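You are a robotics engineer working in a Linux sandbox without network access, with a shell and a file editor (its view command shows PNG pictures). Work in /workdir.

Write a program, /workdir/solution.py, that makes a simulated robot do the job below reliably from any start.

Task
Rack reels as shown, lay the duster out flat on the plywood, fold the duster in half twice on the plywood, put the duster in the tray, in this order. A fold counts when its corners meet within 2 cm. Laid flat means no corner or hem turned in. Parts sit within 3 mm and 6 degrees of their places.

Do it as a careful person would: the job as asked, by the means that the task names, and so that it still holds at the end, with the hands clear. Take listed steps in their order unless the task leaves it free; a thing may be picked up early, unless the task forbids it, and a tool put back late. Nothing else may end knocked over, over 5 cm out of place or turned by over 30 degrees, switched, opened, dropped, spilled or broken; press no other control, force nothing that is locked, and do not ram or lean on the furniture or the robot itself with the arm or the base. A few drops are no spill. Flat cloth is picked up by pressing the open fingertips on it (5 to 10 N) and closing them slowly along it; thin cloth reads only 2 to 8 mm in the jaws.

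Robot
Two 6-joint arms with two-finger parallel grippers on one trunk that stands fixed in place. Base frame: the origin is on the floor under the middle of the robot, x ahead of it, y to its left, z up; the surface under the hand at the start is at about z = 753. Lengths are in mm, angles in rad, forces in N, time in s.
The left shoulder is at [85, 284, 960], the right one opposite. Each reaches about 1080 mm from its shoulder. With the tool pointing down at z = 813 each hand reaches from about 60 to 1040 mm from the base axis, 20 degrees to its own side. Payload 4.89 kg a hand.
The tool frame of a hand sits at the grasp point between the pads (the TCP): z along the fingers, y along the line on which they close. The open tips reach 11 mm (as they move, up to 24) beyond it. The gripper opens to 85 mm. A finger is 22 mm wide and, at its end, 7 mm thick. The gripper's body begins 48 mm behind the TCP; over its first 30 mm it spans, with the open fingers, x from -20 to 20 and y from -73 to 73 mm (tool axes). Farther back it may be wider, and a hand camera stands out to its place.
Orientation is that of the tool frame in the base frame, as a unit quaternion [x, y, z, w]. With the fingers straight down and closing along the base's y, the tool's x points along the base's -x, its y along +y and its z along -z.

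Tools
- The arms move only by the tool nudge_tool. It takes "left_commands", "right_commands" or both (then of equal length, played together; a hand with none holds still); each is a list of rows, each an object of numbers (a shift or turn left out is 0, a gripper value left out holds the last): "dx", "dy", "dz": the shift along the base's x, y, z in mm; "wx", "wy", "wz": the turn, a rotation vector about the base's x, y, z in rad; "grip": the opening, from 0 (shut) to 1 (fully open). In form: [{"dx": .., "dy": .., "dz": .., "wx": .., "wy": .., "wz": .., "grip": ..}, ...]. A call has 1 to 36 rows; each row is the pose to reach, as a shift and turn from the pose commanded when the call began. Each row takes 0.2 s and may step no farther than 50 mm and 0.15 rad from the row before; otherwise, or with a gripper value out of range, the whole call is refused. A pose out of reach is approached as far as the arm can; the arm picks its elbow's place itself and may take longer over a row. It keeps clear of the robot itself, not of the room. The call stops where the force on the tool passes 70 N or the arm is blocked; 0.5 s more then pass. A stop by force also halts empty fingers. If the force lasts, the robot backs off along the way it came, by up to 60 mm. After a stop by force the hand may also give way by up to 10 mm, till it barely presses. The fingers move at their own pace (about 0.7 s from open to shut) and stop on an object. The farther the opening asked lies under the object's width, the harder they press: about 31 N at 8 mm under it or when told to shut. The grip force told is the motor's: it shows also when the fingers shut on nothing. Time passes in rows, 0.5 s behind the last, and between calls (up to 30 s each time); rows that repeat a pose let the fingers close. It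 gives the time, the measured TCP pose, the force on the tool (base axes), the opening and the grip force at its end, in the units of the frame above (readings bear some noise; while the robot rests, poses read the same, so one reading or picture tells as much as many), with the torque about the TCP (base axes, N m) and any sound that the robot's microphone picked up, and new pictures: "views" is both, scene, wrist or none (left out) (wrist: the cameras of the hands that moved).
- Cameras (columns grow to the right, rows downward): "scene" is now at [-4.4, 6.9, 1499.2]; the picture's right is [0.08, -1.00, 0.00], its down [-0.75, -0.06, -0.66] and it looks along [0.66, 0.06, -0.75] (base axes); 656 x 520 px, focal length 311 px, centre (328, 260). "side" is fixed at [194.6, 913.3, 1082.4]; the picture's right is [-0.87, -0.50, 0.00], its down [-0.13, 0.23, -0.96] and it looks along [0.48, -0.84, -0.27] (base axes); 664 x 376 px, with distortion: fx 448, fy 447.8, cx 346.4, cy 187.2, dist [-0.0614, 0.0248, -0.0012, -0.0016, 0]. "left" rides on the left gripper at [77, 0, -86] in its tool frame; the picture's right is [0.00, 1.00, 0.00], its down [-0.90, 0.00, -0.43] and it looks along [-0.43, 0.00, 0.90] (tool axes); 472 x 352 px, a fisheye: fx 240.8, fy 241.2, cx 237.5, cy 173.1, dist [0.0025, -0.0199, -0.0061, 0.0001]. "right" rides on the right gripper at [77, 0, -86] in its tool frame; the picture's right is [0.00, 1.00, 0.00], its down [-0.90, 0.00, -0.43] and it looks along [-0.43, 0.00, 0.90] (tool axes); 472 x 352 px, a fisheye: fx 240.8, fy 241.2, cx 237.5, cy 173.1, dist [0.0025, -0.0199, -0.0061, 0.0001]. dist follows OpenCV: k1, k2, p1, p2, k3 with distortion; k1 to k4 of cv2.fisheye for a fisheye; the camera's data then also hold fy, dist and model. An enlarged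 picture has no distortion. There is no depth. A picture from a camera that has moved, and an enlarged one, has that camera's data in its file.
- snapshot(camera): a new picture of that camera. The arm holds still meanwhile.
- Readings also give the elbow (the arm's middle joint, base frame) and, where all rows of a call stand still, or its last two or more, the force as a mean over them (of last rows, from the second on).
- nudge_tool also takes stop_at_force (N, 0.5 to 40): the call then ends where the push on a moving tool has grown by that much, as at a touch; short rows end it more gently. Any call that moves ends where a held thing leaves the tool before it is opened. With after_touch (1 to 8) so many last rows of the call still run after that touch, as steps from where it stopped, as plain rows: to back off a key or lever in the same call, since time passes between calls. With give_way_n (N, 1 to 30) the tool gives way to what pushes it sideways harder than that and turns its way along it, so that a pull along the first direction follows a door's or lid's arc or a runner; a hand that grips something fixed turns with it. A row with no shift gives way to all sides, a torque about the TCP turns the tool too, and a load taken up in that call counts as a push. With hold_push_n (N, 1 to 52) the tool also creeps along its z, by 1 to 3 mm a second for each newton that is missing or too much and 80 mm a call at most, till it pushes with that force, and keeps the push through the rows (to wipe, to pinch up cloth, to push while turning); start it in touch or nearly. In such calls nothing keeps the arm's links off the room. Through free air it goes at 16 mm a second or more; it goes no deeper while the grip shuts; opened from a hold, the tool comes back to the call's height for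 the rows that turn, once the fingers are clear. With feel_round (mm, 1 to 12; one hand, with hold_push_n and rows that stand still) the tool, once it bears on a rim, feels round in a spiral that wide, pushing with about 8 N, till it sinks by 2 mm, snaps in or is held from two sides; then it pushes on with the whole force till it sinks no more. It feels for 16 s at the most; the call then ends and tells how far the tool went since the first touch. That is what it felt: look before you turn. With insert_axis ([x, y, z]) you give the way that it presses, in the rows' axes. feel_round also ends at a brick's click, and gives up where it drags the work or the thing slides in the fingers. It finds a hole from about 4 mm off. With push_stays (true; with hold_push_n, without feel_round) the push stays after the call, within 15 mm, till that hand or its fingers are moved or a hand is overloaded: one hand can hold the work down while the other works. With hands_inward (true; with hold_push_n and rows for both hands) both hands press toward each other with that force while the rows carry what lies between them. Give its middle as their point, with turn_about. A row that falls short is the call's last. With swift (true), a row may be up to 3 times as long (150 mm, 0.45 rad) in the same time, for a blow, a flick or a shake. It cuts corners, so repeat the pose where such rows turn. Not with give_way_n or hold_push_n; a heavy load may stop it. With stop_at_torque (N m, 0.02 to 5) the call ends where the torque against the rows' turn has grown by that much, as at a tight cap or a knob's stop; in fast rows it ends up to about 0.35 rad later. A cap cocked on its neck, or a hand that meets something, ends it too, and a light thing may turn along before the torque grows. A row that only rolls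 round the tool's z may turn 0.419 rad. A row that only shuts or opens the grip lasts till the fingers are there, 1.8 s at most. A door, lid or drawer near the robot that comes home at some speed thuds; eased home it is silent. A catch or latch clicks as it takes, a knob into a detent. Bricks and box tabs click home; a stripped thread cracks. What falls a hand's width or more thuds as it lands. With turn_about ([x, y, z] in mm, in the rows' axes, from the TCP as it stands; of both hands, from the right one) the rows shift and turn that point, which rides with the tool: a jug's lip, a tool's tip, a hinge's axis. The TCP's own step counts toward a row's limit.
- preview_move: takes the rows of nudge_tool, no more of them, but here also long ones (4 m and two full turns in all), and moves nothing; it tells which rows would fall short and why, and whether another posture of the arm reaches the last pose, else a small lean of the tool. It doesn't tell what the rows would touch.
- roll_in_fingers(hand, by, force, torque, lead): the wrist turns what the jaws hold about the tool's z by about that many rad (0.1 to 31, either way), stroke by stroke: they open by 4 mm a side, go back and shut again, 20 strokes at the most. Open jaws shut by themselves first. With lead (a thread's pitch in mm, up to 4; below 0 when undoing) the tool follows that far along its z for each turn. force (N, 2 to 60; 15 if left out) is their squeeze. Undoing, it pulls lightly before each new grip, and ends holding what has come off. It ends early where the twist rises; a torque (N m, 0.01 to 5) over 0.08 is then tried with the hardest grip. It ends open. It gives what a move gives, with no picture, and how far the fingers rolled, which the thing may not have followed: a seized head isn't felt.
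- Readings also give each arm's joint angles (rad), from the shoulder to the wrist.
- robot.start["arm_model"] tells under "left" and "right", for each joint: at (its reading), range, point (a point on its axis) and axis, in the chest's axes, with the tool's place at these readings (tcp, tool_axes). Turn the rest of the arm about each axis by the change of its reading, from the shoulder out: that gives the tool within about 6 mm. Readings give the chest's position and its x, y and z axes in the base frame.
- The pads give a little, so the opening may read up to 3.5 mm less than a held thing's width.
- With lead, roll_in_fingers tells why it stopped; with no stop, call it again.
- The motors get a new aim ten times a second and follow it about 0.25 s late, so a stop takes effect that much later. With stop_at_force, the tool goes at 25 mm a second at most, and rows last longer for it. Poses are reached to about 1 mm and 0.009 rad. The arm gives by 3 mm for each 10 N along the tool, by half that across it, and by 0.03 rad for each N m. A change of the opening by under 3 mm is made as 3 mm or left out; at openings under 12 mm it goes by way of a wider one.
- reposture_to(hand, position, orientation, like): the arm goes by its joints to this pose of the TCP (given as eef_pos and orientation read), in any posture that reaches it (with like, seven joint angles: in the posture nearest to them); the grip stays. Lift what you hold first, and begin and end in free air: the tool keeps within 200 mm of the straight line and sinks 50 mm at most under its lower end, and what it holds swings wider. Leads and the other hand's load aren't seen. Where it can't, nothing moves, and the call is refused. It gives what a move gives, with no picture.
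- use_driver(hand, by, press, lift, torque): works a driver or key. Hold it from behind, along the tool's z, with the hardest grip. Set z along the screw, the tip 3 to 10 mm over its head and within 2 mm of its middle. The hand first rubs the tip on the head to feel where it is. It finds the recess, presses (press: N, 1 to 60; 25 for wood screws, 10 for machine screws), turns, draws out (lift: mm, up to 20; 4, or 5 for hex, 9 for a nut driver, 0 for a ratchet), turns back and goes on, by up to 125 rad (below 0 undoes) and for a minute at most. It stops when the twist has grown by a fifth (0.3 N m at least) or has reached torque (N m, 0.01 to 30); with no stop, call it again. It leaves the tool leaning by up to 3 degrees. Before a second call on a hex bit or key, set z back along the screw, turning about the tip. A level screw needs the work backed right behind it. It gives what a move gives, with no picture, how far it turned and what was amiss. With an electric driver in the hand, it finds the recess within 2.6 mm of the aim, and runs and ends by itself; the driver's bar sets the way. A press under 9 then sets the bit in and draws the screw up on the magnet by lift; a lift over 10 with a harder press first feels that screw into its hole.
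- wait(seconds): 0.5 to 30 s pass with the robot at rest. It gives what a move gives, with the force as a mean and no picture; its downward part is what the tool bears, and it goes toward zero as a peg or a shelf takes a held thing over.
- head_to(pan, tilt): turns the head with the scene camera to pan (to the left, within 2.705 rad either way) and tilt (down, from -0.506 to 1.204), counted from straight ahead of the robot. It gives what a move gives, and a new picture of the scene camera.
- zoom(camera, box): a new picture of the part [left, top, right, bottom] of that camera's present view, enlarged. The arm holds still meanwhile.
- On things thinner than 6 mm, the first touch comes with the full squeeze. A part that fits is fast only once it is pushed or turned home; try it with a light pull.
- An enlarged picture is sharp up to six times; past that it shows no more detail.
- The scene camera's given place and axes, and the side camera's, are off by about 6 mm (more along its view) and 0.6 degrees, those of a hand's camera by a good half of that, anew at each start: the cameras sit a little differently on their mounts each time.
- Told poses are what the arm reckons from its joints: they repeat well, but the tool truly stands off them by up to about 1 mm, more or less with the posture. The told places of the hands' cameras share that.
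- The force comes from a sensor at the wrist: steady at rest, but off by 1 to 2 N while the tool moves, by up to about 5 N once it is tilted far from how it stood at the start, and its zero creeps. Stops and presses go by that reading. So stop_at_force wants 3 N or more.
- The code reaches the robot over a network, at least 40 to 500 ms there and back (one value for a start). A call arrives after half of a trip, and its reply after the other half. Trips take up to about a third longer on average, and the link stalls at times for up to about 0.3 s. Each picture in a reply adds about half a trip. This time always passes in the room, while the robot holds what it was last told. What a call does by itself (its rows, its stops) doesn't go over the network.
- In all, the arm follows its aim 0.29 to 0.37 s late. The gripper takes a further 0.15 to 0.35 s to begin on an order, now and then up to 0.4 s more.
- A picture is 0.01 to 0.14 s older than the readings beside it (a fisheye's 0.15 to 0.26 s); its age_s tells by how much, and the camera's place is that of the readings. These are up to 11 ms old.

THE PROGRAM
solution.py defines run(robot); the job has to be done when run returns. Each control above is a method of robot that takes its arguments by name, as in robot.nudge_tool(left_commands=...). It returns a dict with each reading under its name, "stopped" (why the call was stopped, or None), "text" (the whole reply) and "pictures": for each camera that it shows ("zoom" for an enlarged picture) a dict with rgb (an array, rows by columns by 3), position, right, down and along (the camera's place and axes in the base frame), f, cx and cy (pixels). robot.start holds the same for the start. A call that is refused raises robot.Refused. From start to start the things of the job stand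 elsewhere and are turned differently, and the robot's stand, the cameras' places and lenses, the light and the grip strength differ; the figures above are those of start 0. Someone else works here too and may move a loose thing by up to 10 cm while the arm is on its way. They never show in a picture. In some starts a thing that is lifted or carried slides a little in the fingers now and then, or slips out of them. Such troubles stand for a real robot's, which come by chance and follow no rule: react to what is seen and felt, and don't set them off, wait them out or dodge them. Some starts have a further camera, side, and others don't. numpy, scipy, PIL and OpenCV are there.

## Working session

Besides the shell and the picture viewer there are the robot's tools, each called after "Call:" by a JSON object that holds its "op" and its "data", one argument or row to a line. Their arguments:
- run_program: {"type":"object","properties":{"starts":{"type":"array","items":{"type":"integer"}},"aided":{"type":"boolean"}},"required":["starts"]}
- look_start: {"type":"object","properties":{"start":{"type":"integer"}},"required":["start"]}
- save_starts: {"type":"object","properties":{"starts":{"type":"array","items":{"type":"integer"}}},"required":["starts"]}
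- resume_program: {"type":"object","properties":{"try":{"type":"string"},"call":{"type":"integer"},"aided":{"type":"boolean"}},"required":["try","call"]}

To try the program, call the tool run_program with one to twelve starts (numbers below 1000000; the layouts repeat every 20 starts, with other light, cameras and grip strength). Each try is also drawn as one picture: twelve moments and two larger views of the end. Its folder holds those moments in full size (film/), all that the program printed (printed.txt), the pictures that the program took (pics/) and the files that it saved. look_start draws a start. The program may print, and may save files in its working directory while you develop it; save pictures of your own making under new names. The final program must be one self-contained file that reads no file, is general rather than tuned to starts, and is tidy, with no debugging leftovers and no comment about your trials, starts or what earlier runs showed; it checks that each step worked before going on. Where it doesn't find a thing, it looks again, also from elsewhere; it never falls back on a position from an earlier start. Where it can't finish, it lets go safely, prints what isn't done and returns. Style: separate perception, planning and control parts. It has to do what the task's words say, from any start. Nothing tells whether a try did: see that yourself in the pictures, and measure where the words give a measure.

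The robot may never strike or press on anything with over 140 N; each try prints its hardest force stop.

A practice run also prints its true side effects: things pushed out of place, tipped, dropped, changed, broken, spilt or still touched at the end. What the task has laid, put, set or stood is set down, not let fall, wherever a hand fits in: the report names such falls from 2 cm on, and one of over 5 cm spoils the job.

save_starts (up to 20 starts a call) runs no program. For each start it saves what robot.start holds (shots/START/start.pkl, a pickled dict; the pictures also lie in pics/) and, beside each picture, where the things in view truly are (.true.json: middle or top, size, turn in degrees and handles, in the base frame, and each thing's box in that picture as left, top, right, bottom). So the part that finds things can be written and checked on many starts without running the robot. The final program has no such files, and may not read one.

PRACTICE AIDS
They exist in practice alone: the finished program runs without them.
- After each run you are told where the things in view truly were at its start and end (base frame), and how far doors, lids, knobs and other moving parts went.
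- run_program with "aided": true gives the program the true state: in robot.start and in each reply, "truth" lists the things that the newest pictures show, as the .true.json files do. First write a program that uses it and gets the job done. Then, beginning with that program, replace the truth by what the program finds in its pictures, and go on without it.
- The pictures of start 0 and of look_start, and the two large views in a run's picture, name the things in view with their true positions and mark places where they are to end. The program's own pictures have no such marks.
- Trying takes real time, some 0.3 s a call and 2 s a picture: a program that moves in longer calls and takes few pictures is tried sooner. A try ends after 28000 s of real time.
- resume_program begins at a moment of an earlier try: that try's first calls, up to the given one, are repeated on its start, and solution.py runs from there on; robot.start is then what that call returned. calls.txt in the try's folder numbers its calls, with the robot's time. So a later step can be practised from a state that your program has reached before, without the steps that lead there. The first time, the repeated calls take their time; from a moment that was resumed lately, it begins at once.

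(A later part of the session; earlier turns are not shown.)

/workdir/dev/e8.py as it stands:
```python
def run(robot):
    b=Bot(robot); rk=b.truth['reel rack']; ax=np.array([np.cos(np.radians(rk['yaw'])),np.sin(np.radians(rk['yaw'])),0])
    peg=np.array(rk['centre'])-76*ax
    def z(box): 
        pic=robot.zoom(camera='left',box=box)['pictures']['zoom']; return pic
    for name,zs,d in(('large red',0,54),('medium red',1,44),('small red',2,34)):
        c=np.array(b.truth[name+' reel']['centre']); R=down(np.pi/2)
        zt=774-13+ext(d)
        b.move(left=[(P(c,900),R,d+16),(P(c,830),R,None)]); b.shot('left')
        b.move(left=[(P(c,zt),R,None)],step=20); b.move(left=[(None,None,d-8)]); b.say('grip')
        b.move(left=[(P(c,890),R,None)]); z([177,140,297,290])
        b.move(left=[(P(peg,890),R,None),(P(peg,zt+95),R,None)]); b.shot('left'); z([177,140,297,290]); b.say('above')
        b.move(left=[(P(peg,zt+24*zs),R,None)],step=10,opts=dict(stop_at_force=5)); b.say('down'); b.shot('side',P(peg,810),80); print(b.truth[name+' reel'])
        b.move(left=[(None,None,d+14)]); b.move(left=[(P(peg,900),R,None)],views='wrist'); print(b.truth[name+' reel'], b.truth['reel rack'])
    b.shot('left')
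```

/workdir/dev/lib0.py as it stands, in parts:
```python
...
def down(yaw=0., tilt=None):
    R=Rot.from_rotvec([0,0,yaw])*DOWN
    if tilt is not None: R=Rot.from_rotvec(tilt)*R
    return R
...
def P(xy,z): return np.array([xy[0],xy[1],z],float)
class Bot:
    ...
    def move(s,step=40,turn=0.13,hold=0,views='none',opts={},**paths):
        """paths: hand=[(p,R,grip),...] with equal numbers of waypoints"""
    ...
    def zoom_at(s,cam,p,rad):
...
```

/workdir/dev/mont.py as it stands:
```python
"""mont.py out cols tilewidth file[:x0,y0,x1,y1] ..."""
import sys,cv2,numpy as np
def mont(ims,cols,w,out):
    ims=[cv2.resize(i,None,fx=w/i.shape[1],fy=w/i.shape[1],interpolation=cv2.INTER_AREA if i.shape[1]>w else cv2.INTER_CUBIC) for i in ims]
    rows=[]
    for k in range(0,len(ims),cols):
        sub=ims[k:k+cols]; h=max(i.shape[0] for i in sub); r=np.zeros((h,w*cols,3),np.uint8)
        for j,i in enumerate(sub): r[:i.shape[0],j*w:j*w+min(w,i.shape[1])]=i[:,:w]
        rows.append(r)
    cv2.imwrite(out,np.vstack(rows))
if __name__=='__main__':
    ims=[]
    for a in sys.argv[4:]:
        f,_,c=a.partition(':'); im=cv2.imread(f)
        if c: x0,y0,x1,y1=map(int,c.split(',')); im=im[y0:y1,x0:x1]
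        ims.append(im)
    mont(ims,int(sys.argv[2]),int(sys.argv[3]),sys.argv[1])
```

Call:
{"op": "run_program", "data": {
  "starts": [0],
  "aided": true
}}

```text
start 0: the program ran to its end; ended at 48 s after 40 calls; force stops 0; side effects: none; picture: runs/014_start0/film.png
truly, at the start (base frame, mm): reel rack middle [814.0, 392.0, 795.0], turned 85.0 degrees; large red reel middle [680.0, 369.0, 762.0], turned -77.0 degrees; large green reel middle [678.0, 286.0, 762.0], turned -169.0 degrees; large blue reel middle [671.0, 478.0, 762.0], turned -104.0 degrees; medium red reel middle [599.0, 299.0, 762.0], turned -101.0 degrees; medium green reel middle [498.0, 451.0, 762.0], turned -20.0 degrees; medium blue reel middle [556.0, 372.0, 762.0], turned 31.0 degrees; small red reel middle [507.0, 516.0, 762.0], turned 79.0 degrees; small green reel middle [595.0, 459.0, 762.0], turned 118.0 degrees; small blue reel middle [480.0, 329.0, 762.0], turned -114.0 degrees; duster middle [712.0, 77.0, 771.0], its own corners [[668.0, 107.0, 756.0], [689.0, 0.0, 756.0], [818.0, -20.0, 758.0], [689.0, 206.0, 757.0]], 36% lying open; plywood top [655.0, 40.0, 753.0], turned -90.0 degrees; tray top [578.0, -302.0, 754.0], turned -90.0 degrees; tray middle [578.0, -302.0, 765.0], turned -90.0 degrees
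truly, at the end (base frame, mm): reel rack middle [814.0, 392.0, 795.0], turned 85.0 degrees; large red reel middle [807.0, 316.0, 771.0], turned -76.0 degrees; large green reel middle [678.0, 286.0, 762.0], turned -169.0 degrees; large blue reel middle [671.0, 478.0, 762.0], turned -104.0 degrees; medium red reel middle [807.0, 316.0, 795.0], turned -102.0 degrees; medium green reel middle [498.0, 451.0, 762.0], turned -20.0 degrees; medium blue reel middle [556.0, 372.0, 762.0], turned 31.0 degrees; small red reel middle [807.0, 316.0, 819.0], turned 79.0 degrees; small green reel middle [595.0, 459.0, 762.0], turned 118.0 degrees; small blue reel middle [480.0, 329.0, 762.0], turned -114.0 degrees; duster middle [712.0, 77.0, 771.0], its own corners [[668.0, 107.0, 756.0], [689.0, 0.0, 756.0], [818.0, -20.0, 758.0], [689.0, 206.0, 757.0]], 36% lying open; plywood top [655.0, 40.0, 753.0], turned -90.0 degrees; tray top [578.0, -302.0, 754.0], turned -90.0 degrees; leaflet middle [992.0, 256.0, 883.0], turned -90.0 degrees; tray middle [578.0, -302.0, 765.0], turned -90.0 degrees
6] gap 52.5 gf 18.0 | r [559.7 -31.4 996.4] F[0.7 0.1 0.1] gap 85.1 gf 0.0
{'name': 'large red reel', 'centre': [807.0, 316.0, 774.0], 'size': [54.0, 54.0, 24.0], 'yaw': -77.0, 'tilt': 0, 'foot_top_z': [762.0, 786.0]}
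{'name': 'large red reel', 'centre': [807.0, 316.0, 771.0], 'size': [54.0, 54.0, 24.0], 'yaw': -76.0, 'tilt': 0, 'foot_top_z': [759.0, 783.0]} {'name': 'reel rack', 'centre': [814.0, 392.0, 795.0], 'size': [230.0, 70.0, 90.0], 'yaw': 85.0, 'tilt': 0, 'foot_top_z': [750.0, 840.0]}
[22.1] grip: stop=None | l [599.  299.2 783. ] F[-0.5  0.5  0.5] gap 43.3 gf 23.8 | r [559.7 -31.4 996.4] F[ 0.4 -0.5 -0.1] gap 85.1 gf 0.1
[25.4] above: stop=None | l [807.9 316.  877.2] F[-0.8  0.7 -1.4] gap 43.3 gf 24.3 | r [559.8 -31.5 996.4] F[ 0.5 -0.7  0.3] gap 85.1 gf 0.1
[29.1] down: stop=stopped in row 8 (left hand): the force on the tool changed by as much as was asked; the commanded pose now lies on the row's line, as far along as the tool got | l [807.3 315.5 816. ] F[-0.3 -0.2  0.7] gap 43.3 gf 23.9 | r [559.7 -31.3 996.4] F[1.  0.1 0.3] gap 85.1 gf 0.0
{'name': 'medium red reel', 'centre': [807.0, 316.0, 795.0], 'size': [44.0, 44.0, 24.0], 'yaw': -102.0, 'tilt': 0, 'foot_top_z': [783.0, 807.0]}
{'name': 'medium red reel', 'centre': [807.0, 316.0, 795.0], 'size': [44.0, 44.0, 24.0], 'yaw': -102.0, 'tilt': 0, 'foot_top_z': [783.0, 807.0]} {'name': 'reel rack', 'centre': [814.0, 392.0, 795.0], 'size': [230.0, 70.0, 90.0], 'yaw': 85.0, 'tilt': 0, 'foot_top_z': [750.0, 840.0]}
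[38.2] grip: stop=None | l [507.7 516.8 784.2] F[-0.3  0.1  0. ] gap 33.3 gf 24.0 | r [559.7 -31.4 996.4] F[ 0.6 -0.5 -0.3] gap 85.1 gf 0.0
[42.3] above: stop=None | l [807.8 316.5 878.9] F[-0.1  0.7 -0.2] gap 33.3 gf 24.4 | r [559.7 -31.4 996.5] F[ 0.5 -0.4  0.8] gap 85.1 gf 0.0
[45.0] down: stop=stopped in row 5 (left hand): the force on the tool changed by as much as was asked; the commanded pose now lies on the row's line, as far along as the tool got | l [807.7 316.7 841.4] F[-0.3  0.4  1.2] gap 33.3 gf 24.1 | r [559.7 -31.5 996.5] F[ 0.1 -0.4  0.2] gap 85.1 gf 0.1
{'name': 'small red reel', 'centre': [807.0, 316.0, 819.0], 'size': [34.0, 34.0, 24.0], 'yaw': 79.0, 'tilt': 0, 'foot_top_z': [807.0, 831.0]}
{'name': 'small red reel', 'centre': [807.0, 316.0, 819.0], 'size': [34.0, 34.0, 24.0], 'yaw': 79.0, 'tilt': 0, 'foot_top_z': [807.0, 831.0]} {'name': 'reel rack', 'centre': [814.0, 392.0, 795.0], 'size': [230.0, 70.0, 90.0], 'yaw': 85.0, 'tilt': 0, 'foot_top_z': [750.0, 840.0]}
```

```bash
cd /workdir; d=$(ls -d runs/* | tail -1); cut -c1-330 $d/printed.txt | sed 's/| r .*//' | head -8; python3 dev/mont.py dev/o.png 5 380 $(ls $d/pics/*.png | grep -v /000_ | head -15)
```

```text
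[7.2] grip: stop=None | l [679.6 369.2 780.7] F[-0.5 -0.2  0.5] gap 52.5 gf 18.3 
[10.2] above: stop=None | l [808.5 316.1 876.3] F[-0.3  0.2 -1.5] gap 52.5 gf 17.7 
[14.7] down: stop=stopped in row 10 (left hand): the force on the tool changed by as much as was asked; the commanded pose now lies on the row's line, as far along as the tool got | l [807.4 316.2 792.3] F[-0.3  0.3  0.6] gap 52.5 gf 18.0 
{'name': 'large red reel', 'centre': [807.0, 316.0, 774.0], 'size': [54.0, 54.0, 24.0], 'yaw': -77.0, 'tilt': 0, 'foot_top_z': [762.0, 786.0]}
{'name': 'large red reel', 'centre': [807.0, 316.0, 771.0], 'size': [54.0, 54.0, 24.0], 'yaw': -76.0, 'tilt': 0, 'foot_top_z': [759.0, 783.0]} {'name': 'reel rack', 'centre': [814.0, 392.0, 795.0], 'size': [230.0, 70.0, 90.0], 'yaw': 85.0, 'tilt': 0, 'foot_top_z': [750.0, 840.0]}
[22.1] grip: stop=None | l [599.  299.2 783. ] F[-0.5  0.5  0.5] gap 43.3 gf 23.8 
[25.4] above: stop=None | l [807.9 316.  877.2] F[-0.8  0.7 -1.4] gap 43.3 gf 24.3 
[29.1] down: stop=stopped in row 8 (left hand): the force on the tool changed by as much as was asked; the commanded pose now lies on the row's line, as far along as the tool got | l [807.3 315.5 816. ] F[-0.3 -0.2  0.7] gap 43.3 gf 23.9 
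```

View /workdir/dev/o.png

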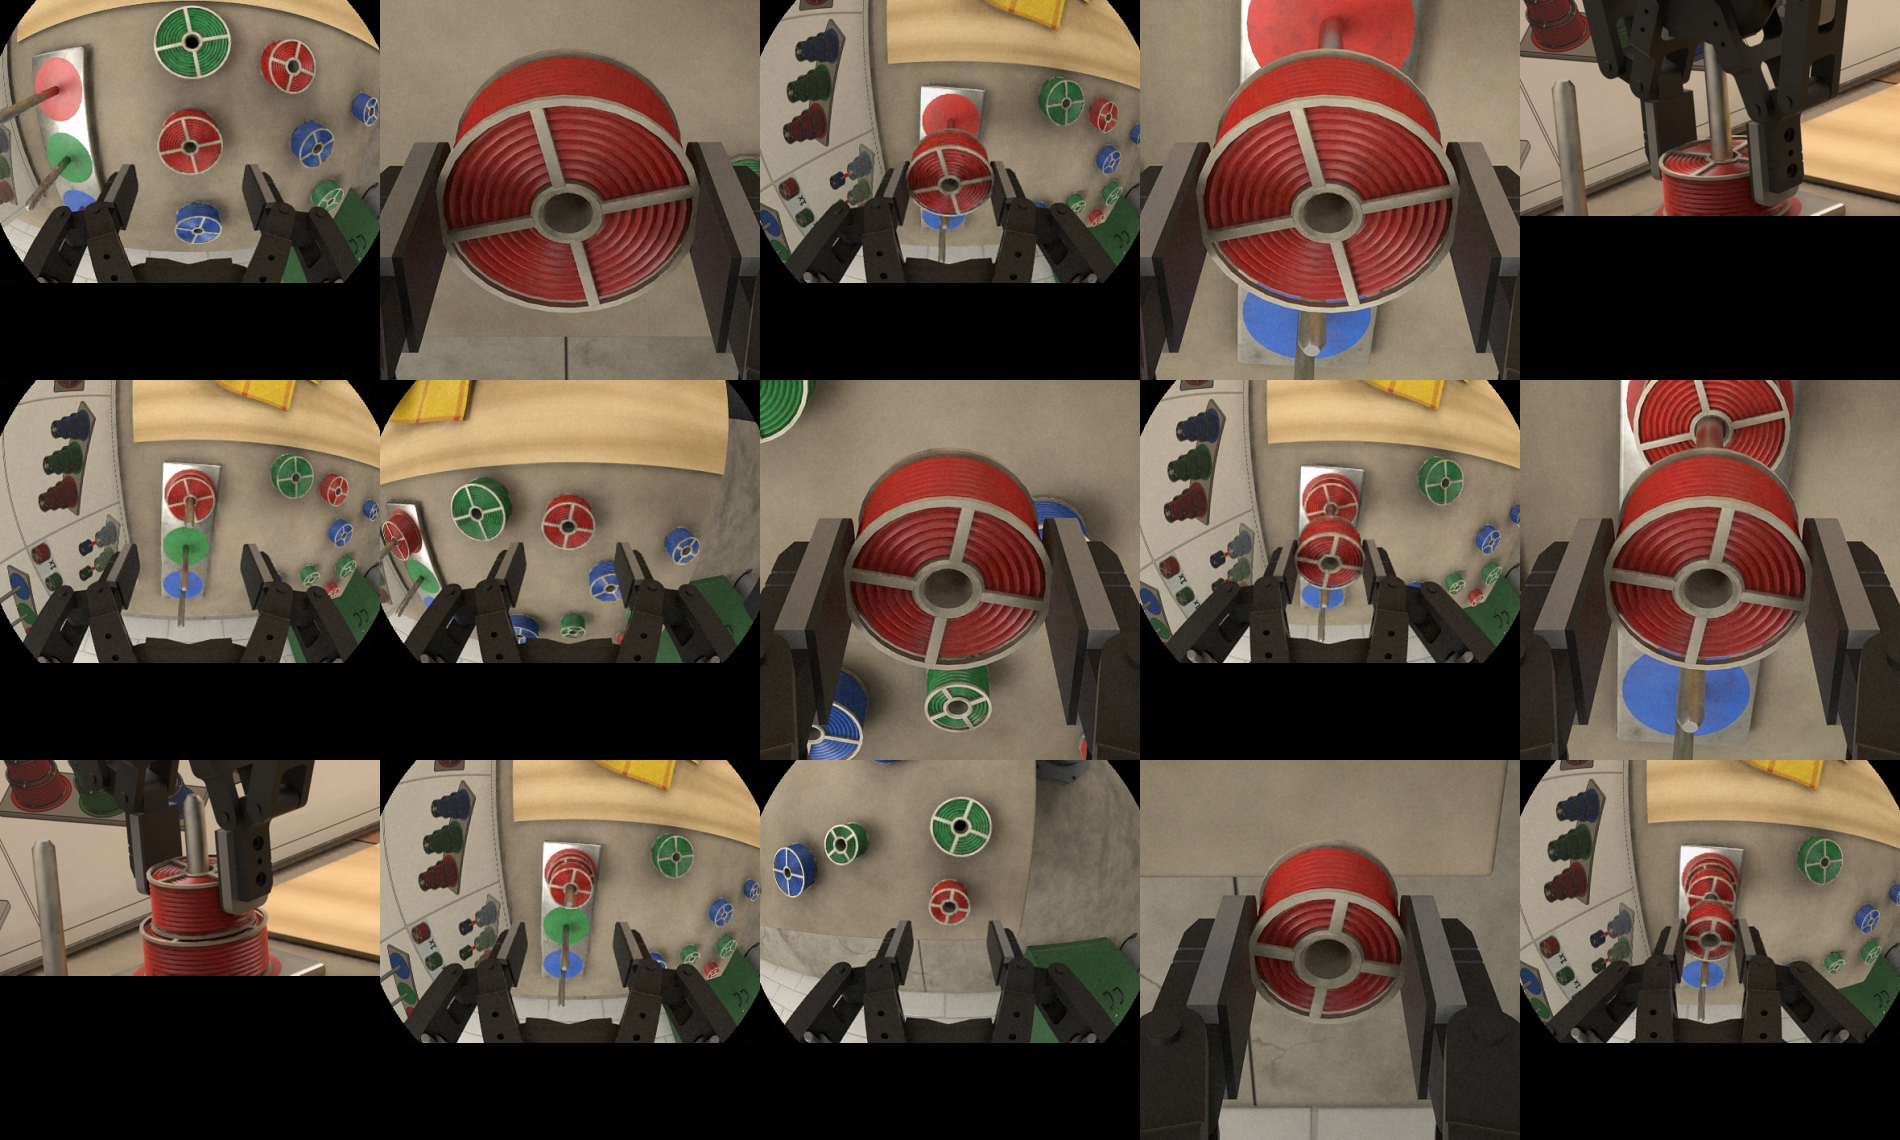

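```bash
cd /workdir
cat > dev/e9.py <<'EOF'
import json
def run(robot):
    b=Bot(robot); T=dict(b.truth)
    reels=np.array([t['centre'] for k,t in T.items() if k.endswith(' reel')]); rk=np.array(T['reel rack']['centre'])
    allp=np.vstack([reels,rk]); c=(allp.min(0)+allp.max(0))/2
    def eye(c,yaw,H,back):
        f=np.array([np.cos(yaw),np.sin(yaw),0]); return (P(c-f*back+f*77,750+H-86),down(yaw),85)
    b.move(left=[eye(c,0,420,110)],right=[(np.array([450,-500,1100.]),down(0),85)],step=50)
    b.zoom_at('scene',P([rk[0]+130,rk[1]-130],880),240)
    robot.snapshot(camera='scene')
    box=[90,5,385,250]
    robot.zoom(camera='left',box=box)
    b.move(left=[eye(c,0.9,380,100)],step=50,turn=.148); robot.zoom(camera='left',box=box)
    b.move(left=[eye(c,-0.9,340,90)],step=50,turn=.148); robot.zoom(camera='left',box=box)
    d=np.array(T['duster']['centre']); ply=np.array(T['plywood_top']['top'])
    b.move(left=[eye(ply,0,430,100)],step=50,turn=.148); robot.zoom(camera='left',box=box)
    b.move(left=[eye(d,0,330,40)],step=50); robot.zoom(camera='left',box=[110,0,365,215])
    json.dump(b.truth,open('truth.json','w'))
EOF
cat dev/lib0.py dev/e9.py > solution.py
```

```text
(no output)
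```

Call:
{"op": "run_program", "data": {
  "starts": [1,4,6,7,8,9,12,15,16,19],
  "aided": true
}}

```text
start 1: the program ran to its end; ended at 16 s after 12 calls; force stops 0; side effects: none; picture: runs/015_start1/film.png
truly, at the start (base frame, mm): reel rack middle [817.0, 403.0, 795.0], turned -89.0 degrees; large red reel middle [711.0, 413.0, 762.0], turned -96.0 degrees; large green reel middle [688.0, 304.0, 762.0], turned -95.0 degrees; large blue reel middle [711.0, 508.0, 762.0], turned 17.0 degrees; medium red reel middle [590.0, 290.0, 762.0], turned 56.0 degrees; medium green reel middle [637.0, 400.0, 762.0], turned -84.0 degrees; medium blue reel middle [518.0, 312.0, 762.0], turned -92.0 degrees; small red reel middle [567.0, 420.0, 762.0], turned -157.0 degrees; small green reel middle [568.0, 528.0, 762.0], turned 112.0 degrees; small blue reel middle [462.0, 388.0, 762.0], turned -178.0 degrees; duster middle [661.0, -16.0, 770.0], its own corners [[626.0, 27.0, 756.0], [612.0, -80.0, 756.0], [713.0, -141.0, 757.0], [686.0, 120.0, 757.0]], 37% lying open; plywood top [655.0, 40.0, 753.0], turned -90.0 degrees; tray top [566.0, -339.0, 754.0], turned -87.0 degrees; tray middle [566.0, -339.0, 765.0], turned -87.0 degrees; shard middle [808.0, -326.0, 757.0], turned 147.0 degrees; shard middle [783.0, -366.0, 754.0], turned 168.0 degrees
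truly, at the end (base frame, mm): reel rack middle [817.0, 403.0, 795.0], turned -89.0 degrees; large red reel middle [711.0, 413.0, 762.0], turned -96.0 degrees; large green reel middle [688.0, 304.0, 762.0], turned -95.0 degrees; large blue reel middle [711.0, 508.0, 762.0], turned 17.0 degrees; medium red reel middle [590.0, 290.0, 762.0], turned 56.0 degrees; medium green reel middle [637.0, 400.0, 762.0], turned -84.0 degrees; medium blue reel middle [518.0, 312.0, 762.0], turned -92.0 degrees; small red reel middle [567.0, 420.0, 762.0], turned -157.0 degrees; small green reel middle [568.0, 528.0, 762.0], turned 112.0 degrees; small blue reel middle [462.0, 388.0, 762.0], turned -178.0 degrees; duster middle [661.0, -16.0, 770.0], its own corners [[626.0, 27.0, 756.0], [612.0, -80.0, 756.0], [713.0, -141.0, 757.0], [686.0, 120.0, 757.0]], 37% lying open; plywood top [655.0, 40.0, 753.0], turned -90.0 degrees; tray top [566.0, -339.0, 754.0], turned -87.0 degrees; tray middle [566.0, -339.0, 765.0], turned -87.0 degrees; shard middle [808.0, -326.0, 757.0], turned 147.0 degrees; plug middle [716.0, -445.0, 768.0], turned 67.0 degrees

start 4: the program ran to its end; ended at 19 s after 12 calls; force stops 0; side effects: none; picture: runs/015_start4/film.png
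truly, at the start (base frame, mm): reel rack middle [755.0, 445.0, 795.0], turned -90.0 degrees; large red reel middle [606.0, 436.0, 762.0], turned 66.0 degrees; large green reel middle [855.0, 474.0, 762.0], turned -68.0 degrees; large blue reel middle [650.0, 568.0, 762.0], turned -104.0 degrees; medium red reel middle [604.0, 357.0, 762.0], turned -105.0 degrees; medium green reel middle [569.0, 532.0, 762.0], turned -92.0 degrees; medium blue reel middle [501.0, 456.0, 762.0], turned -111.0 degrees; small red reel middle [576.0, 594.0, 762.0], turned -161.0 degrees; small green reel middle [491.0, 350.0, 762.0], turned -130.0 degrees; small blue reel middle [513.0, 576.0, 762.0], turned 89.0 degrees; duster middle [703.0, 48.0, 771.0], its own corners [[658.0, 71.0, 756.0], [674.0, -30.0, 756.0], [806.0, -53.0, 756.0], [679.0, 180.0, 757.0]], 37% lying open; plywood top [655.0, 90.0, 753.0], turned -90.0 degrees; tray top [566.0, -268.0, 754.0], turned -90.0 degrees; tray middle [566.0, -268.0, 765.0], turned -90.0 degrees
truly, at the end (base frame, mm): reel rack middle [755.0, 445.0, 795.0], turned -90.0 degrees; large red reel middle [606.0, 436.0, 762.0], turned 66.0 degrees; large green reel middle [855.0, 474.0, 762.0], turned -68.0 degrees; large blue reel middle [650.0, 568.0, 762.0], turned -104.0 degrees; medium red reel middle [604.0, 357.0, 762.0], turned -105.0 degrees; medium green reel middle [569.0, 532.0, 762.0], turned -92.0 degrees; medium blue reel middle [501.0, 456.0, 762.0], turned -111.0 degrees; small red reel middle [576.0, 594.0, 762.0], turned -161.0 degrees; small green reel middle [491.0, 350.0, 762.0], turned -130.0 degrees; small blue reel middle [513.0, 576.0, 762.0], turned 89.0 degrees; duster middle [703.0, 48.0, 771.0], its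 own corners [[658.0, 71.0, 756.0], [674.0, -30.0, 756.0], [806.0, -53.0, 756.0], [679.0, 180.0, 757.0]], 37% lying open; plywood top [655.0, 90.0, 753.0], turned -90.0 degrees; tray top [566.0, -268.0, 754.0], turned -90.0 degrees; shard middle [808.0, -276.0, 757.0], turned 147.0 degrees; tray middle [566.0, -268.0, 765.0], turned -90.0 degrees; shard middle [783.0, -316.0, 754.0], turned 168.0 degrees

start 6: the program ran to its end; ended at 16 s after 12 calls; force stops 0; side effects: none; picture: runs/015_start6/film.png
truly, at the start (base frame, mm): reel rack middle [810.0, 194.0, 797.0], turned -98.0 degrees; large red reel middle [445.0, 281.0, 762.0], turned -31.0 degrees; large green reel middle [642.0, 168.0, 762.0], turned -92.0 degrees; large blue reel middle [598.0, 355.0, 762.0], turned 10.0 degrees; medium red reel middle [545.0, 127.0, 762.0], turned -144.0 degrees; medium green reel middle [692.0, 265.0, 762.0], turned 172.0 degrees; medium blue reel middle [545.0, 236.0, 762.0], turned -143.0 degrees; small red reel middle [490.0, 390.0, 762.0], turned 52.0 degrees; small green reel middle [724.0, 378.0, 762.0], turned -28.0 degrees; small blue reel middle [460.0, 171.0, 762.0], turned -57.0 degrees; duster middle [751.0, -142.0, 771.0], its own corners [[703.0, -99.0, 756.0], [703.0, -211.0, 756.0], [808.0, -257.0, 758.0], [763.0, -2.0, 762.0]], 36% lying open; plywood top [655.0, -110.0, 753.0], turned -90.0 degrees; tray top [578.0, -452.0, 754.0], turned -90.0 degrees; tray middle [578.0, -452.0, 765.0], turned -90.0 degrees; shard middle [808.0, -476.0, 757.0], turned 147.0 degrees; shard middle [783.0, -516.0, 754.0], turned 168.0 degrees
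truly, at the end (base frame, mm): reel rack middle [810.0, 194.0, 797.0], turned -98.0 degrees; large red reel middle [445.0, 281.0, 762.0], turned -31.0 degrees; large green reel middle [642.0, 168.0, 762.0], turned -92.0 degrees; large blue reel middle [598.0, 355.0, 762.0], turned 10.0 degrees; medium red reel middle [545.0, 127.0, 762.0], turned -144.0 degrees; medium green reel middle [692.0, 265.0, 762.0], turned 172.0 degrees; medium blue reel middle [545.0, 236.0, 762.0], turned -143.0 degrees; small red reel middle [490.0, 390.0, 762.0], turned 52.0 degrees; small green reel middle [724.0, 378.0, 762.0], turned -28.0 degrees; small blue reel middle [460.0, 171.0, 762.0], turned -57.0 degrees; duster middle [751.0, -142.0, 771.0], its own corners [[703.0, -99.0, 756.0], [703.0, -211.0, 756.0], [808.0, -257.0, 758.0], [763.0, -2.0, 762.0]], 36% lying open; plywood top [655.0, -110.0, 753.0], turned -90.0 degrees; tray top [578.0, -452.0, 754.0], turned -90.0 degrees; tray middle [578.0, -452.0, 765.0], turned -90.0 degrees; leaflet middle [986.0, 159.0, 883.0], turned -89.0 degrees; plug middle [716.0, -595.0, 768.0], turned 67.0 degrees

start 7: the program ran to its end; ended at 12 s after 12 calls; force stops 0; side effects: none; picture: runs/015_start7/film.png
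truly, at the start (base frame, mm): reel rack middle [743.0, 297.0, 795.0], turned 88.0 degrees; large red reel middle [625.0, 305.0, 762.0], turned -119.0 degrees; large green reel middle [584.0, 200.0, 762.0], turned -57.0 degrees; large blue reel middle [636.0, 417.0, 762.0], turned -7.0 degrees; medium red reel middle [472.0, 404.0, 762.0], turned -54.0 degrees; medium green reel middle [543.0, 439.0, 762.0], turned -96.0 degrees; medium blue reel middle [841.0, 285.0, 762.0], turned 47.0 degrees; small red reel middle [550.0, 315.0, 762.0], turned -114.0 degrees; small green reel middle [485.0, 244.0, 762.0], turned 23.0 degrees; small blue reel middle [494.0, 167.0, 763.0], turned -39.0 degrees; duster middle [711.0, -9.0, 771.0], its own corners [[673.0, 35.0, 756.0], [668.0, -77.0, 759.0], [769.0, -127.0, 757.0], [720.0, 129.0, 757.0]], 36% lying open; plywood top [655.0, -60.0, 753.0], turned -90.0 degrees; tray top [563.0, -404.0, 754.0], turned -88.0 degrees; tray middle [563.0, -404.0, 765.0], turned -88.0 degrees; leaflet middle [997.0, 193.0, 883.0], turned -90.0 degrees
truly, at the end (base frame, mm): reel rack middle [743.0, 297.0, 795.0], turned 88.0 degrees; large red reel middle [625.0, 305.0, 762.0], turned -119.0 degrees; large green reel middle [584.0, 200.0, 762.0], turned -57.0 degrees; large blue reel middle [636.0, 417.0, 762.0], turned -7.0 degrees; medium red reel middle [472.0, 404.0, 762.0], turned -54.0 degrees; medium green reel middle [543.0, 439.0, 762.0], turned -96.0 degrees; medium blue reel middle [841.0, 285.0, 762.0], turned 47.0 degrees; small red reel middle [550.0, 315.0, 762.0], turned -114.0 degrees; small green reel middle [485.0, 244.0, 762.0], turned 23.0 degrees; small blue reel middle [494.0, 167.0, 763.0], turned -39.0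 degrees; duster middle [711.0, -9.0, 771.0], its own corners [[673.0, 35.0, 756.0], [668.0, -77.0, 759.0], [769.0, -127.0, 757.0], [720.0, 129.0, 757.0]], 36% lying open; plywood top [655.0, -60.0, 753.0], turned -90.0 degrees; tray top [563.0, -404.0, 754.0], turned -88.0 degrees; leaflet middle [997.0, 193.0, 883.0], turned -90.0 degrees; tray middle [563.0, -404.0, 765.0], turned -88.0 degrees; plug middle [716.0, -545.0, 768.0], turned 67.0 degrees

start 8: the program ran to its end; ended at 14 s after 12 calls; force stops 0; side effects: none; picture: runs/015_start8/film.png
truly, at the start (base frame, mm): reel rack middle [699.0, 345.0, 795.0], turned 69.0 degrees; large red reel middle [485.0, 346.0, 762.0], turned 70.0 degrees; large green reel middle [544.0, 249.0, 762.0], turned -93.0 degrees; large blue reel middle [568.0, 444.0, 762.0], turned -81.0 degrees; medium red reel middle [472.0, 254.0, 762.0], turned -87.0 degrees; medium green reel middle [472.0, 451.0, 762.0], turned -14.0 degrees; medium blue reel middle [360.0, 450.0, 762.0], turned -10.0 degrees; small red reel middle [375.0, 268.0, 762.0], turned -126.0 degrees; small green reel middle [412.0, 345.0, 762.0], turned -106.0 degrees; small blue reel middle [353.0, 378.0, 762.0], turned -166.0 degrees; duster middle [558.0, -7.0, 771.0], its own corners [[507.0, 24.0, 756.0], [526.0, -88.0, 761.0], [656.0, -113.0, 757.0], [571.0, 138.0, 757.0]], 38% lying open; plywood top [555.0, -10.0, 753.0], turned -90.0 degrees; tray top [471.0, -384.0, 754.0], turned -89.0 degrees; tray middle [471.0, -384.0, 765.0], turned -89.0 degrees
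truly, at the end (base frame, mm): reel rack middle [699.0, 345.0, 795.0], turned 69.0 degrees; large red reel middle [485.0, 346.0, 762.0], turned 70.0 degrees; large green reel middle [544.0, 249.0, 762.0], turned -93.0 degrees; large blue reel middle [568.0, 444.0, 762.0], turned -81.0 degrees; medium red reel middle [472.0, 254.0, 762.0], turned -87.0 degrees; medium green reel middle [472.0, 451.0, 762.0], turned -14.0 degrees; medium blue reel middle [360.0, 450.0, 762.0], turned -10.0 degrees; small red reel middle [375.0, 268.0, 762.0], turned -126.0 degrees; small green reel middle [412.0, 345.0, 762.0], turned -106.0 degrees; small blue reel middle [353.0, 378.0, 762.0], turned -166.0 degrees; duster middle [558.0, -7.0, 771.0], its own corners [[507.0, 24.0, 756.0], [526.0, -88.0, 761.0], [656.0, -113.0, 757.0], [571.0, 138.0, 757.0]], 38% lying open; plywood top [555.0, -10.0, 753.0], turned -90.0 degrees; tray top [471.0, -384.0, 754.0], turned -89.0 degrees; tray middle [471.0, -384.0, 765.0], turned -89.0 degrees; plug middle [616.0, -495.0, 768.0], turned 67.0 degrees; wire coil middle [678.0, -498.0, 800.0], turned -83.0 degrees

start 9: the program ran to its end; ended at 14 s after 12 calls; force stops 0; side effects: none; picture: runs/015_start9/film.png
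truly, at the start (base frame, mm): reel rack middle [771.0, 270.0, 795.0], turned 99.0 degrees; large red reel middle [666.0, 289.0, 762.0], turned -89.0 degrees; large green reel middle [630.0, 215.0, 762.0], turned -85.0 degrees; large blue reel middle [665.0, 391.0, 762.0], turned -104.0 degrees; medium red reel middle [551.0, 210.0, 762.0], turned -167.0 degrees; medium green reel middle [576.0, 380.0, 762.0], turned -90.0 degrees; medium blue reel middle [474.0, 438.0, 762.0], turned -160.0 degrees; small red reel middle [543.0, 441.0, 762.0], turned 73.0 degrees; small green reel middle [598.0, 285.0, 762.0], turned -49.0 degrees; small blue reel middle [485.0, 229.0, 762.0], turned -67.0 degrees; duster middle [637.0, -82.0, 771.0], its own corners [[573.0, -51.0, 756.0], [613.0, -161.0, 756.0], [718.0, -189.0, 756.0], [599.0, 39.0, 756.0]], 34% lying open; plywood top [655.0, -60.0, 753.0], turned -90.0 degrees; tray top [578.0, -402.0, 754.0], turned -90.0 degrees; tray middle [578.0, -402.0, 765.0], turned -90.0 degrees
truly, at the end (base frame, mm): reel rack middle [771.0, 270.0, 795.0], turned 99.0 degrees; large red reel middle [666.0, 289.0, 762.0], turned -89.0 degrees; large green reel middle [630.0, 215.0, 762.0], turned -85.0 degrees; large blue reel middle [665.0, 391.0, 762.0], turned -104.0 degrees; medium red reel middle [551.0, 210.0, 762.0], turned -167.0 degrees; medium green reel middle [576.0, 380.0, 762.0], turned -90.0 degrees; medium blue reel middle [474.0, 438.0, 762.0], turned -160.0 degrees; small red reel middle [543.0, 441.0, 762.0], turned 73.0 degrees; small green reel middle [598.0, 285.0, 762.0], turned -49.0 degrees; small blue reel middle [485.0, 229.0, 762.0], turned -67.0 degrees; duster middle [637.0, -82.0, 771.0], its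 own corners [[573.0, -51.0, 756.0], [613.0, -161.0, 756.0], [718.0, -189.0, 756.0], [599.0, 39.0, 756.0]], 34% lying open; plywood top [655.0, -60.0, 753.0], turned -90.0 degrees; tray top [578.0, -402.0, 754.0], turned -90.0 degrees; tray middle [578.0, -402.0, 765.0], turned -90.0 degrees; plug middle [716.0, -545.0, 768.0], turned 67.0 degrees; shard middle [808.0, -426.0, 757.0], turned 147.0 degrees

start 12: the program ran to its end; ended at 13 s after 12 calls; force stops 0; side effects: none; picture: runs/015_start12/film.png
truly, at the start (base frame, mm): reel rack middle [643.0, 253.0, 795.0], turned -92.0 degrees; large red reel middle [551.0, 244.0, 762.0], turned -79.0 degrees; large green reel middle [559.0, 163.0, 762.0], turned -95.0 degrees; large blue reel middle [494.0, 352.0, 762.0], turned -114.0 degrees; medium red reel middle [492.0, 152.0, 762.0], turned -90.0 degrees; medium green reel middle [742.0, 199.0, 762.0], turned 57.0 degrees; medium blue reel middle [442.0, 248.0, 762.0], turned 4.0 degrees; small red reel middle [363.0, 376.0, 762.0], turned -143.0 degrees; small green reel middle [372.0, 192.0, 762.0], turned -158.0 degrees; small blue reel middle [379.0, 278.0, 762.0], turned 115.0 degrees; duster middle [617.0, -72.0, 771.0], its own corners [[564.0, -53.0, 756.0], [607.0, -153.0, 758.0], [725.0, -149.0, 758.0], [580.0, 63.0, 757.0]], 37% lying open; plywood top [555.0, -110.0, 753.0], turned -90.0 degrees; tray top [478.0, -452.0, 754.0], turned -90.0 degrees; shard middle [708.0, -476.0, 757.0], turned 147.0 degrees; tray middle [478.0, -452.0, 765.0], turned -90.0 degrees; leaflet middle [891.0, 137.0, 883.0], turned -90.0 degrees
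truly, at the end (base frame, mm): reel rack middle [643.0, 253.0, 795.0], turned -92.0 degrees; large red reel middle [551.0, 244.0, 762.0], turned -79.0 degrees; large green reel middle [559.0, 163.0, 762.0], turned -95.0 degrees; large blue reel middle [494.0, 352.0, 762.0], turned -114.0 degrees; medium red reel middle [492.0, 152.0, 762.0], turned -90.0 degrees; medium green reel middle [742.0, 199.0, 762.0], turned 57.0 degrees; medium blue reel middle [442.0, 248.0, 762.0], turned 4.0 degrees; small red reel middle [363.0, 376.0, 762.0], turned -143.0 degrees; small green reel middle [372.0, 192.0, 762.0], turned -158.0 degrees; small blue reel middle [379.0, 278.0, 762.0], turned 115.0 degrees; duster middle [617.0, -72.0, 771.0], its own corners [[564.0, -53.0, 756.0], [607.0, -153.0, 758.0], [725.0, -149.0, 758.0], [580.0, 63.0, 757.0]], 37% lying open; plywood top [555.0, -110.0, 753.0], turned -90.0 degrees; tray top [478.0, -452.0, 754.0], turned -90.0 degrees; tray middle [478.0, -452.0, 765.0], turned -90.0 degrees; leaflet middle [891.0, 137.0, 883.0], turned -90.0 degrees; plug middle [616.0, -595.0, 768.0], turned 67.0 degrees

start 15: the program ran to its end; ended at 13 s after 12 calls; force stops 0; side effects: none; picture: runs/015_start15/film.png
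truly, at the start (base frame, mm): reel rack middle [863.0, 323.0, 795.0], turned 85.0 degrees; large red reel middle [685.0, 343.0, 762.0], turned -86.0 degrees; large green reel middle [757.0, 299.0, 762.0], turned -92.0 degrees; large blue reel middle [763.0, 394.0, 762.0], turned -98.0 degrees; medium red reel middle [589.0, 258.0, 762.0], turned -91.0 degrees; medium green reel middle [615.0, 425.0, 762.0], turned -97.0 degrees; medium blue reel middle [733.0, 484.0, 762.0], turned 30.0 degrees; small red reel middle [526.0, 468.0, 762.0], turned -5.0 degrees; small green reel middle [571.0, 358.0, 762.0], turned -5.0 degrees; small blue reel middle [517.0, 257.0, 762.0], turned -120.0 degrees; duster middle [696.0, 4.0, 773.0], its own corners [[638.0, 37.0, 756.0], [669.0, -71.0, 756.0], [788.0, -90.0, 756.0], [646.0, 118.0, 756.0]], 33% lying open; plywood top [705.0, -10.0, 753.0], turned -90.0 degrees; tray top [611.0, -356.0, 754.0], turned -89.0 degrees; tray middle [611.0, -356.0, 765.0], turned -89.0 degrees
truly, at the end (base frame, mm): reel rack middle [863.0, 323.0, 795.0], turned 85.0 degrees; large red reel middle [685.0, 343.0, 762.0], turned -86.0 degrees; large green reel middle [757.0, 299.0, 762.0], turned -92.0 degrees; large blue reel middle [763.0, 394.0, 762.0], turned -98.0 degrees; medium red reel middle [589.0, 258.0, 762.0], turned -91.0 degrees; medium green reel middle [615.0, 425.0, 762.0], turned -97.0 degrees; medium blue reel middle [733.0, 484.0, 762.0], turned 30.0 degrees; small red reel middle [526.0, 468.0, 762.0], turned -5.0 degrees; small green reel middle [571.0, 358.0, 762.0], turned -5.0 degrees; small blue reel middle [517.0, 257.0, 762.0], turned -120.0 degrees; duster middle [696.0, 4.0, 773.0], its own corners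 [[638.0, 37.0, 756.0], [669.0, -71.0, 756.0], [788.0, -90.0, 756.0], [646.0, 118.0, 756.0]], 33% lying open; plywood top [705.0, -10.0, 753.0], turned -90.0 degrees; tray top [611.0, -356.0, 754.0], turned -89.0 degrees; tray middle [611.0, -356.0, 765.0], turned -89.0 degrees; leaflet middle [1042.0, 265.0, 883.0], turned -87.0 degrees

start 16: the program ran to its end; ended at 13 s after 12 calls; force stops 0; side effects: none; picture: runs/015_start16/film.png
truly, at the start (base frame, mm): reel rack middle [694.0, 244.0, 795.0], turned -91.0 degrees; large red reel middle [576.0, 286.0, 762.0], turned -9.0 degrees; large green reel middle [555.0, 159.0, 762.0], turned -86.0 degrees; large blue reel middle [593.0, 368.0, 762.0], turned 79.0 degrees; medium red reel middle [467.0, 299.0, 762.0], turned -166.0 degrees; medium green reel middle [797.0, 331.0, 762.0], turned -14.0 degrees; medium blue reel middle [788.0, 199.0, 762.0], turned -75.0 degrees; small red reel middle [519.0, 387.0, 762.0], turned -13.0 degrees; small green reel middle [427.0, 237.0, 762.0], turned 101.0 degrees; small blue reel middle [445.0, 144.0, 762.0], turned 46.0 degrees; duster middle [624.0, -72.0, 771.0], its own corners [[602.0, -22.0, 756.0], [556.0, -119.0, 756.0], [641.0, -203.0, 757.0], [672.0, 53.0, 757.0]], 35% lying open; plywood top [605.0, -110.0, 753.0], turned -90.0 degrees; tray top [528.0, -452.0, 754.0], turned -90.0 degrees; tray middle [528.0, -452.0, 765.0], turned -90.0 degrees
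truly, at the end (base frame, mm): reel rack middle [694.0, 244.0, 795.0], turned -91.0 degrees; large red reel middle [576.0, 286.0, 762.0], turned -9.0 degrees; large green reel middle [555.0, 159.0, 762.0], turned -86.0 degrees; large blue reel middle [593.0, 368.0, 762.0], turned 79.0 degrees; medium red reel middle [467.0, 299.0, 762.0], turned -166.0 degrees; medium green reel middle [797.0, 331.0, 762.0], turned -14.0 degrees; medium blue reel middle [788.0, 199.0, 762.0], turned -75.0 degrees; small red reel middle [519.0, 387.0, 762.0], turned -13.0 degrees; small green reel middle [427.0, 237.0, 762.0], turned 101.0 degrees; small blue reel middle [445.0, 144.0, 762.0], turned 46.0 degrees; duster middle [624.0, -72.0, 771.0], its own corners [[602.0, -22.0, 756.0], [556.0, -119.0, 756.0], [641.0, -203.0, 757.0], [672.0, 53.0, 757.0]], 35% lying open; plywood top [605.0, -110.0, 753.0], turned -90.0 degrees; tray top [528.0, -452.0, 754.0], turned -90.0 degrees; tray middle [528.0, -452.0, 765.0], turned -90.0 degrees; leaflet middle [949.0, 145.0, 883.0], turned -90.0 degrees; plug middle [666.0, -595.0, 768.0], turned 67.0 degrees

start 19: the program ran to its end; ended at 13 s after 12 calls; force stops 0; side effects: none; picture: runs/015_start19/film.png
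truly, at the start (base frame, mm): reel rack middle [755.0, 395.0, 795.0], turned -90.0 degrees; large red reel middle [841.0, 418.0, 762.0], turned -98.0 degrees; large green reel middle [611.0, 336.0, 762.0], turned -98.0 degrees; large blue reel middle [563.0, 465.0, 762.0], turned -85.0 degrees; medium red reel middle [481.0, 275.0, 762.0], turned 120.0 degrees; medium green reel middle [462.0, 403.0, 762.0], turned -61.0 degrees; medium blue reel middle [647.0, 455.0, 762.0], turned -38.0 degrees; small red reel middle [707.0, 546.0, 762.0], turned -112.0 degrees; small green reel middle [488.0, 339.0, 762.0], turned 97.0 degrees; small blue reel middle [458.0, 519.0, 762.0], turned -146.0 degrees; duster middle [719.0, 60.0, 773.0], its own corners [[660.0, 93.0, 756.0], [690.0, -15.0, 756.0], [820.0, -32.0, 758.0], [664.0, 177.0, 756.0]], 33% lying open; plywood top [655.0, 40.0, 753.0], turned -90.0 degrees; tray top [561.0, -308.0, 754.0], turned -89.0 degrees; tray middle [561.0, -308.0, 765.0], turned -89.0 degrees; shard middle [808.0, -326.0, 757.0], turned 147.0 degrees; shard middle [783.0, -366.0, 754.0], turned 168.0 degrees
truly, at the end (base frame, mm): reel rack middle [755.0, 395.0, 795.0], turned -90.0 degrees; large red reel middle [841.0, 418.0, 762.0], turned -98.0 degrees; large green reel middle [611.0, 336.0, 762.0], turned -98.0 degrees; large blue reel middle [563.0, 465.0, 762.0], turned -85.0 degrees; medium red reel middle [481.0, 275.0, 762.0], turned 120.0 degrees; medium green reel middle [462.0, 403.0, 762.0], turned -61.0 degrees; medium blue reel middle [647.0, 455.0, 762.0], turned -38.0 degrees; small red reel middle [707.0, 546.0, 762.0], turned -112.0 degrees; small green reel middle [488.0, 339.0, 762.0], turned 97.0 degrees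; small blue reel middle [458.0, 519.0, 762.0], turned -146.0 degrees; duster middle [719.0, 60.0, 773.0], its own corners [[660.0, 93.0, 756.0], [690.0, -15.0, 756.0], [820.0, -32.0, 758.0], [664.0, 177.0, 756.0]], 33% lying open; plywood top [655.0, 40.0, 753.0], turned -90.0 degrees; tray top [561.0, -308.0, 754.0], turned -89.0 degrees; leaflet middle [998.0, 300.0, 883.0], turned -87.0 degrees; tray middle [561.0, -308.0, 765.0], turned -89.0 degrees; plug middle [716.0, -445.0, 768.0], turned 67.0 degrees
```

```bash
cd /workdir; ls runs; ls runs/$(ls runs | tail -1)/pics | grep png
```

```text
002_start0
003_start0
004_start0
005_start0
006_start0
007_start0
008_start0
009_start0
010_start0
011_start0
012_start0
013_start0
014_start0
015_start1
015_start12
015_start15
015_start16
015_start19
015_start4
015_start6
015_start7
015_start8
015_start9
000_left.png
000_right.png
000_scene.png
000_side.png
002_zoom.png
003_scene.png
004_zoom.png
006_zoom.png
009_zoom.png
011_zoom.png
014_zoom.png
```

```bash
cd /workdir
L=""; D=""; for s in 1 4 6 7 8 9 12 15 16 19; do L="$L runs/015_start$s/pics/002_zoom.png"; D="$D runs/015_start$s/pics/014_zoom.png"; done; python3 dev/mont.py dev/o.png 5 380 $L;  python3 dev/mont.py dev/o2.png 4 472 $D
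```

```text
[ WARN:0@0.037] global loadsave.cpp:275 findDecoder imread_('runs/015_start7/pics/014_zoom.png'): can't open/read file: check file path/integrity
[ WARN:0@0.037] global loadsave.cpp:275 findDecoder imread_('runs/015_start8/pics/014_zoom.png'): can't open/read file: check file path/integrity
[ WARN:0@0.047] global loadsave.cpp:275 findDecoder imread_('runs/015_start12/pics/014_zoom.png'): can't open/read file: check file path/integrity
[ WARN:0@0.047] global loadsave.cpp:275 findDecoder imread_('runs/015_start15/pics/014_zoom.png'): can't open/read file: check file path/integrity
[ WARN:0@0.047] global loadsave.cpp:275 findDecoder imread_('runs/015_start16/pics/014_zoom.png'): can't open/read file: check file path/integrity
[ WARN:0@0.047] global loadsave.cpp:275 findDecoder imread_('runs/015_start19/pics/014_zoom.png'): can't open/read file: check file path/integrity
Traceback (most recent call last):
  File "/workdir/dev/mont.py", line 17, in <module>
    mont(ims,int(sys.argv[2]),int(sys.argv[3]),sys.argv[1])
    ~~~~^^^^^^^^^^^^^^^^^^^^^^^^^^^^^^^^^^^^^^^^^^^^^^^^^^^
  File "/workdir/dev/mont.py", line 4, in mont
    ims=[cv2.resize(i,None,fx=w/i.shape[1],fy=w/i.shape[1],interpolation=cv2.INTER_AREA if i.shape[1]>w else cv2.INTER_CUBIC) for i in ims]
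                                ^^^^^^^
AttributeError: 'NoneType' object has no attribute 'shape'
```

View /workdir/dev/o.png

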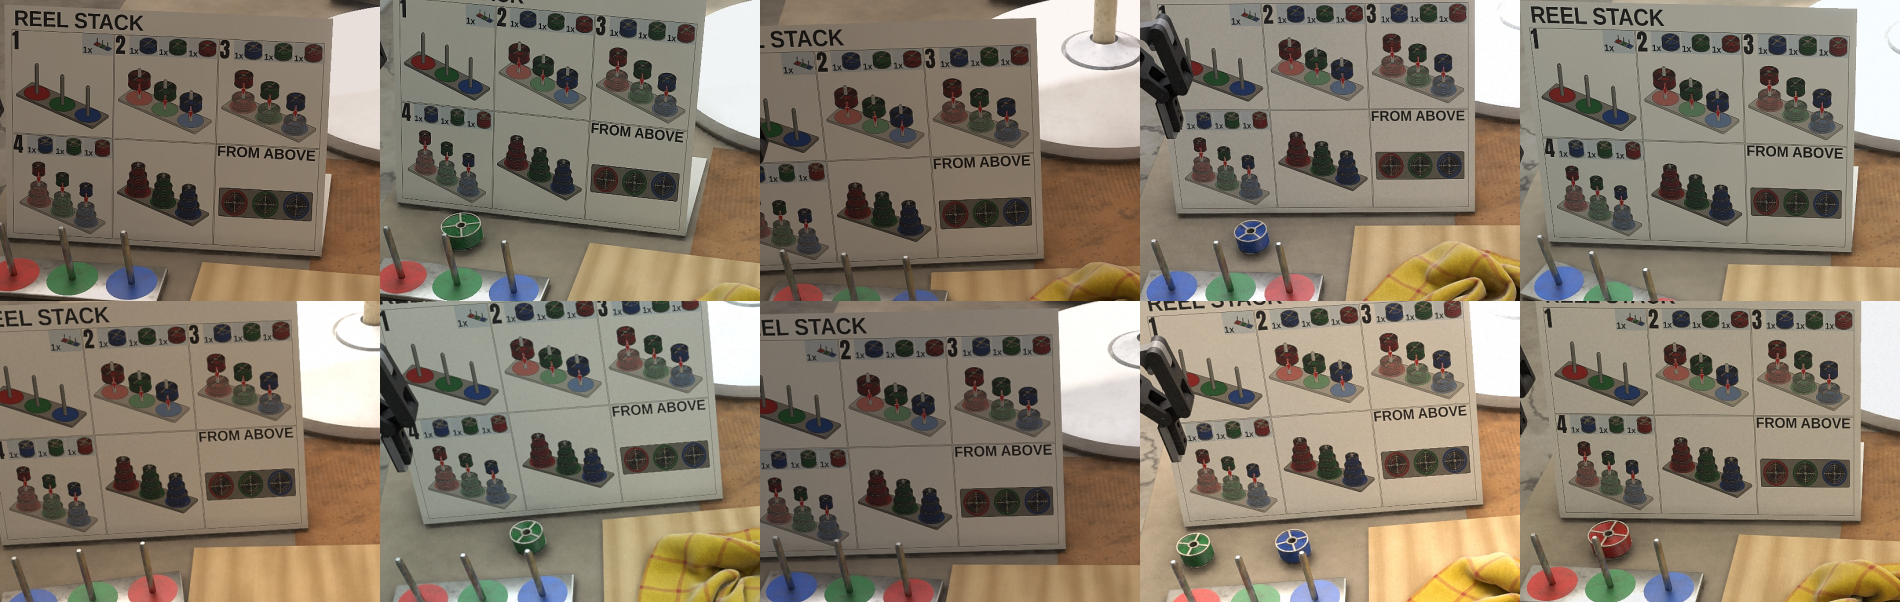

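View /workdir/dev/o2.png

```text
The path /workdir/dev/o2.png does not exist. Please provide a valid path.
```

```bash
cd /workdir; D=""; for s in 1 4 6 7 8 9 12 15 16 19; do D="$D $(ls runs/015_start$s/pics/*zoom.png | tail -1)"; done; python3 dev/mont.py dev/o2.png 4 472 $D $(ls runs/015_start4/pics/*zoom.png | sed -n 2p) $(ls runs/015_start6/pics/*zoom.png | sed -n 5p); cat runs/015_start4/calls.txt | tr '\n' ';'
```

```text
1 2.9 s nudge_tool;2 3.5 s zoom;3 4.1 s snapshot;4 4.8 s zoom;5 7.5 s nudge_tool;6 8.0 s zoom;7 12.0 s nudge_tool;8 12.4 s zoom;9 15.6 s nudge_tool;10 16.0 s zoom;11 18.2 s nudge_tool;12 18.5 s zoom;
```

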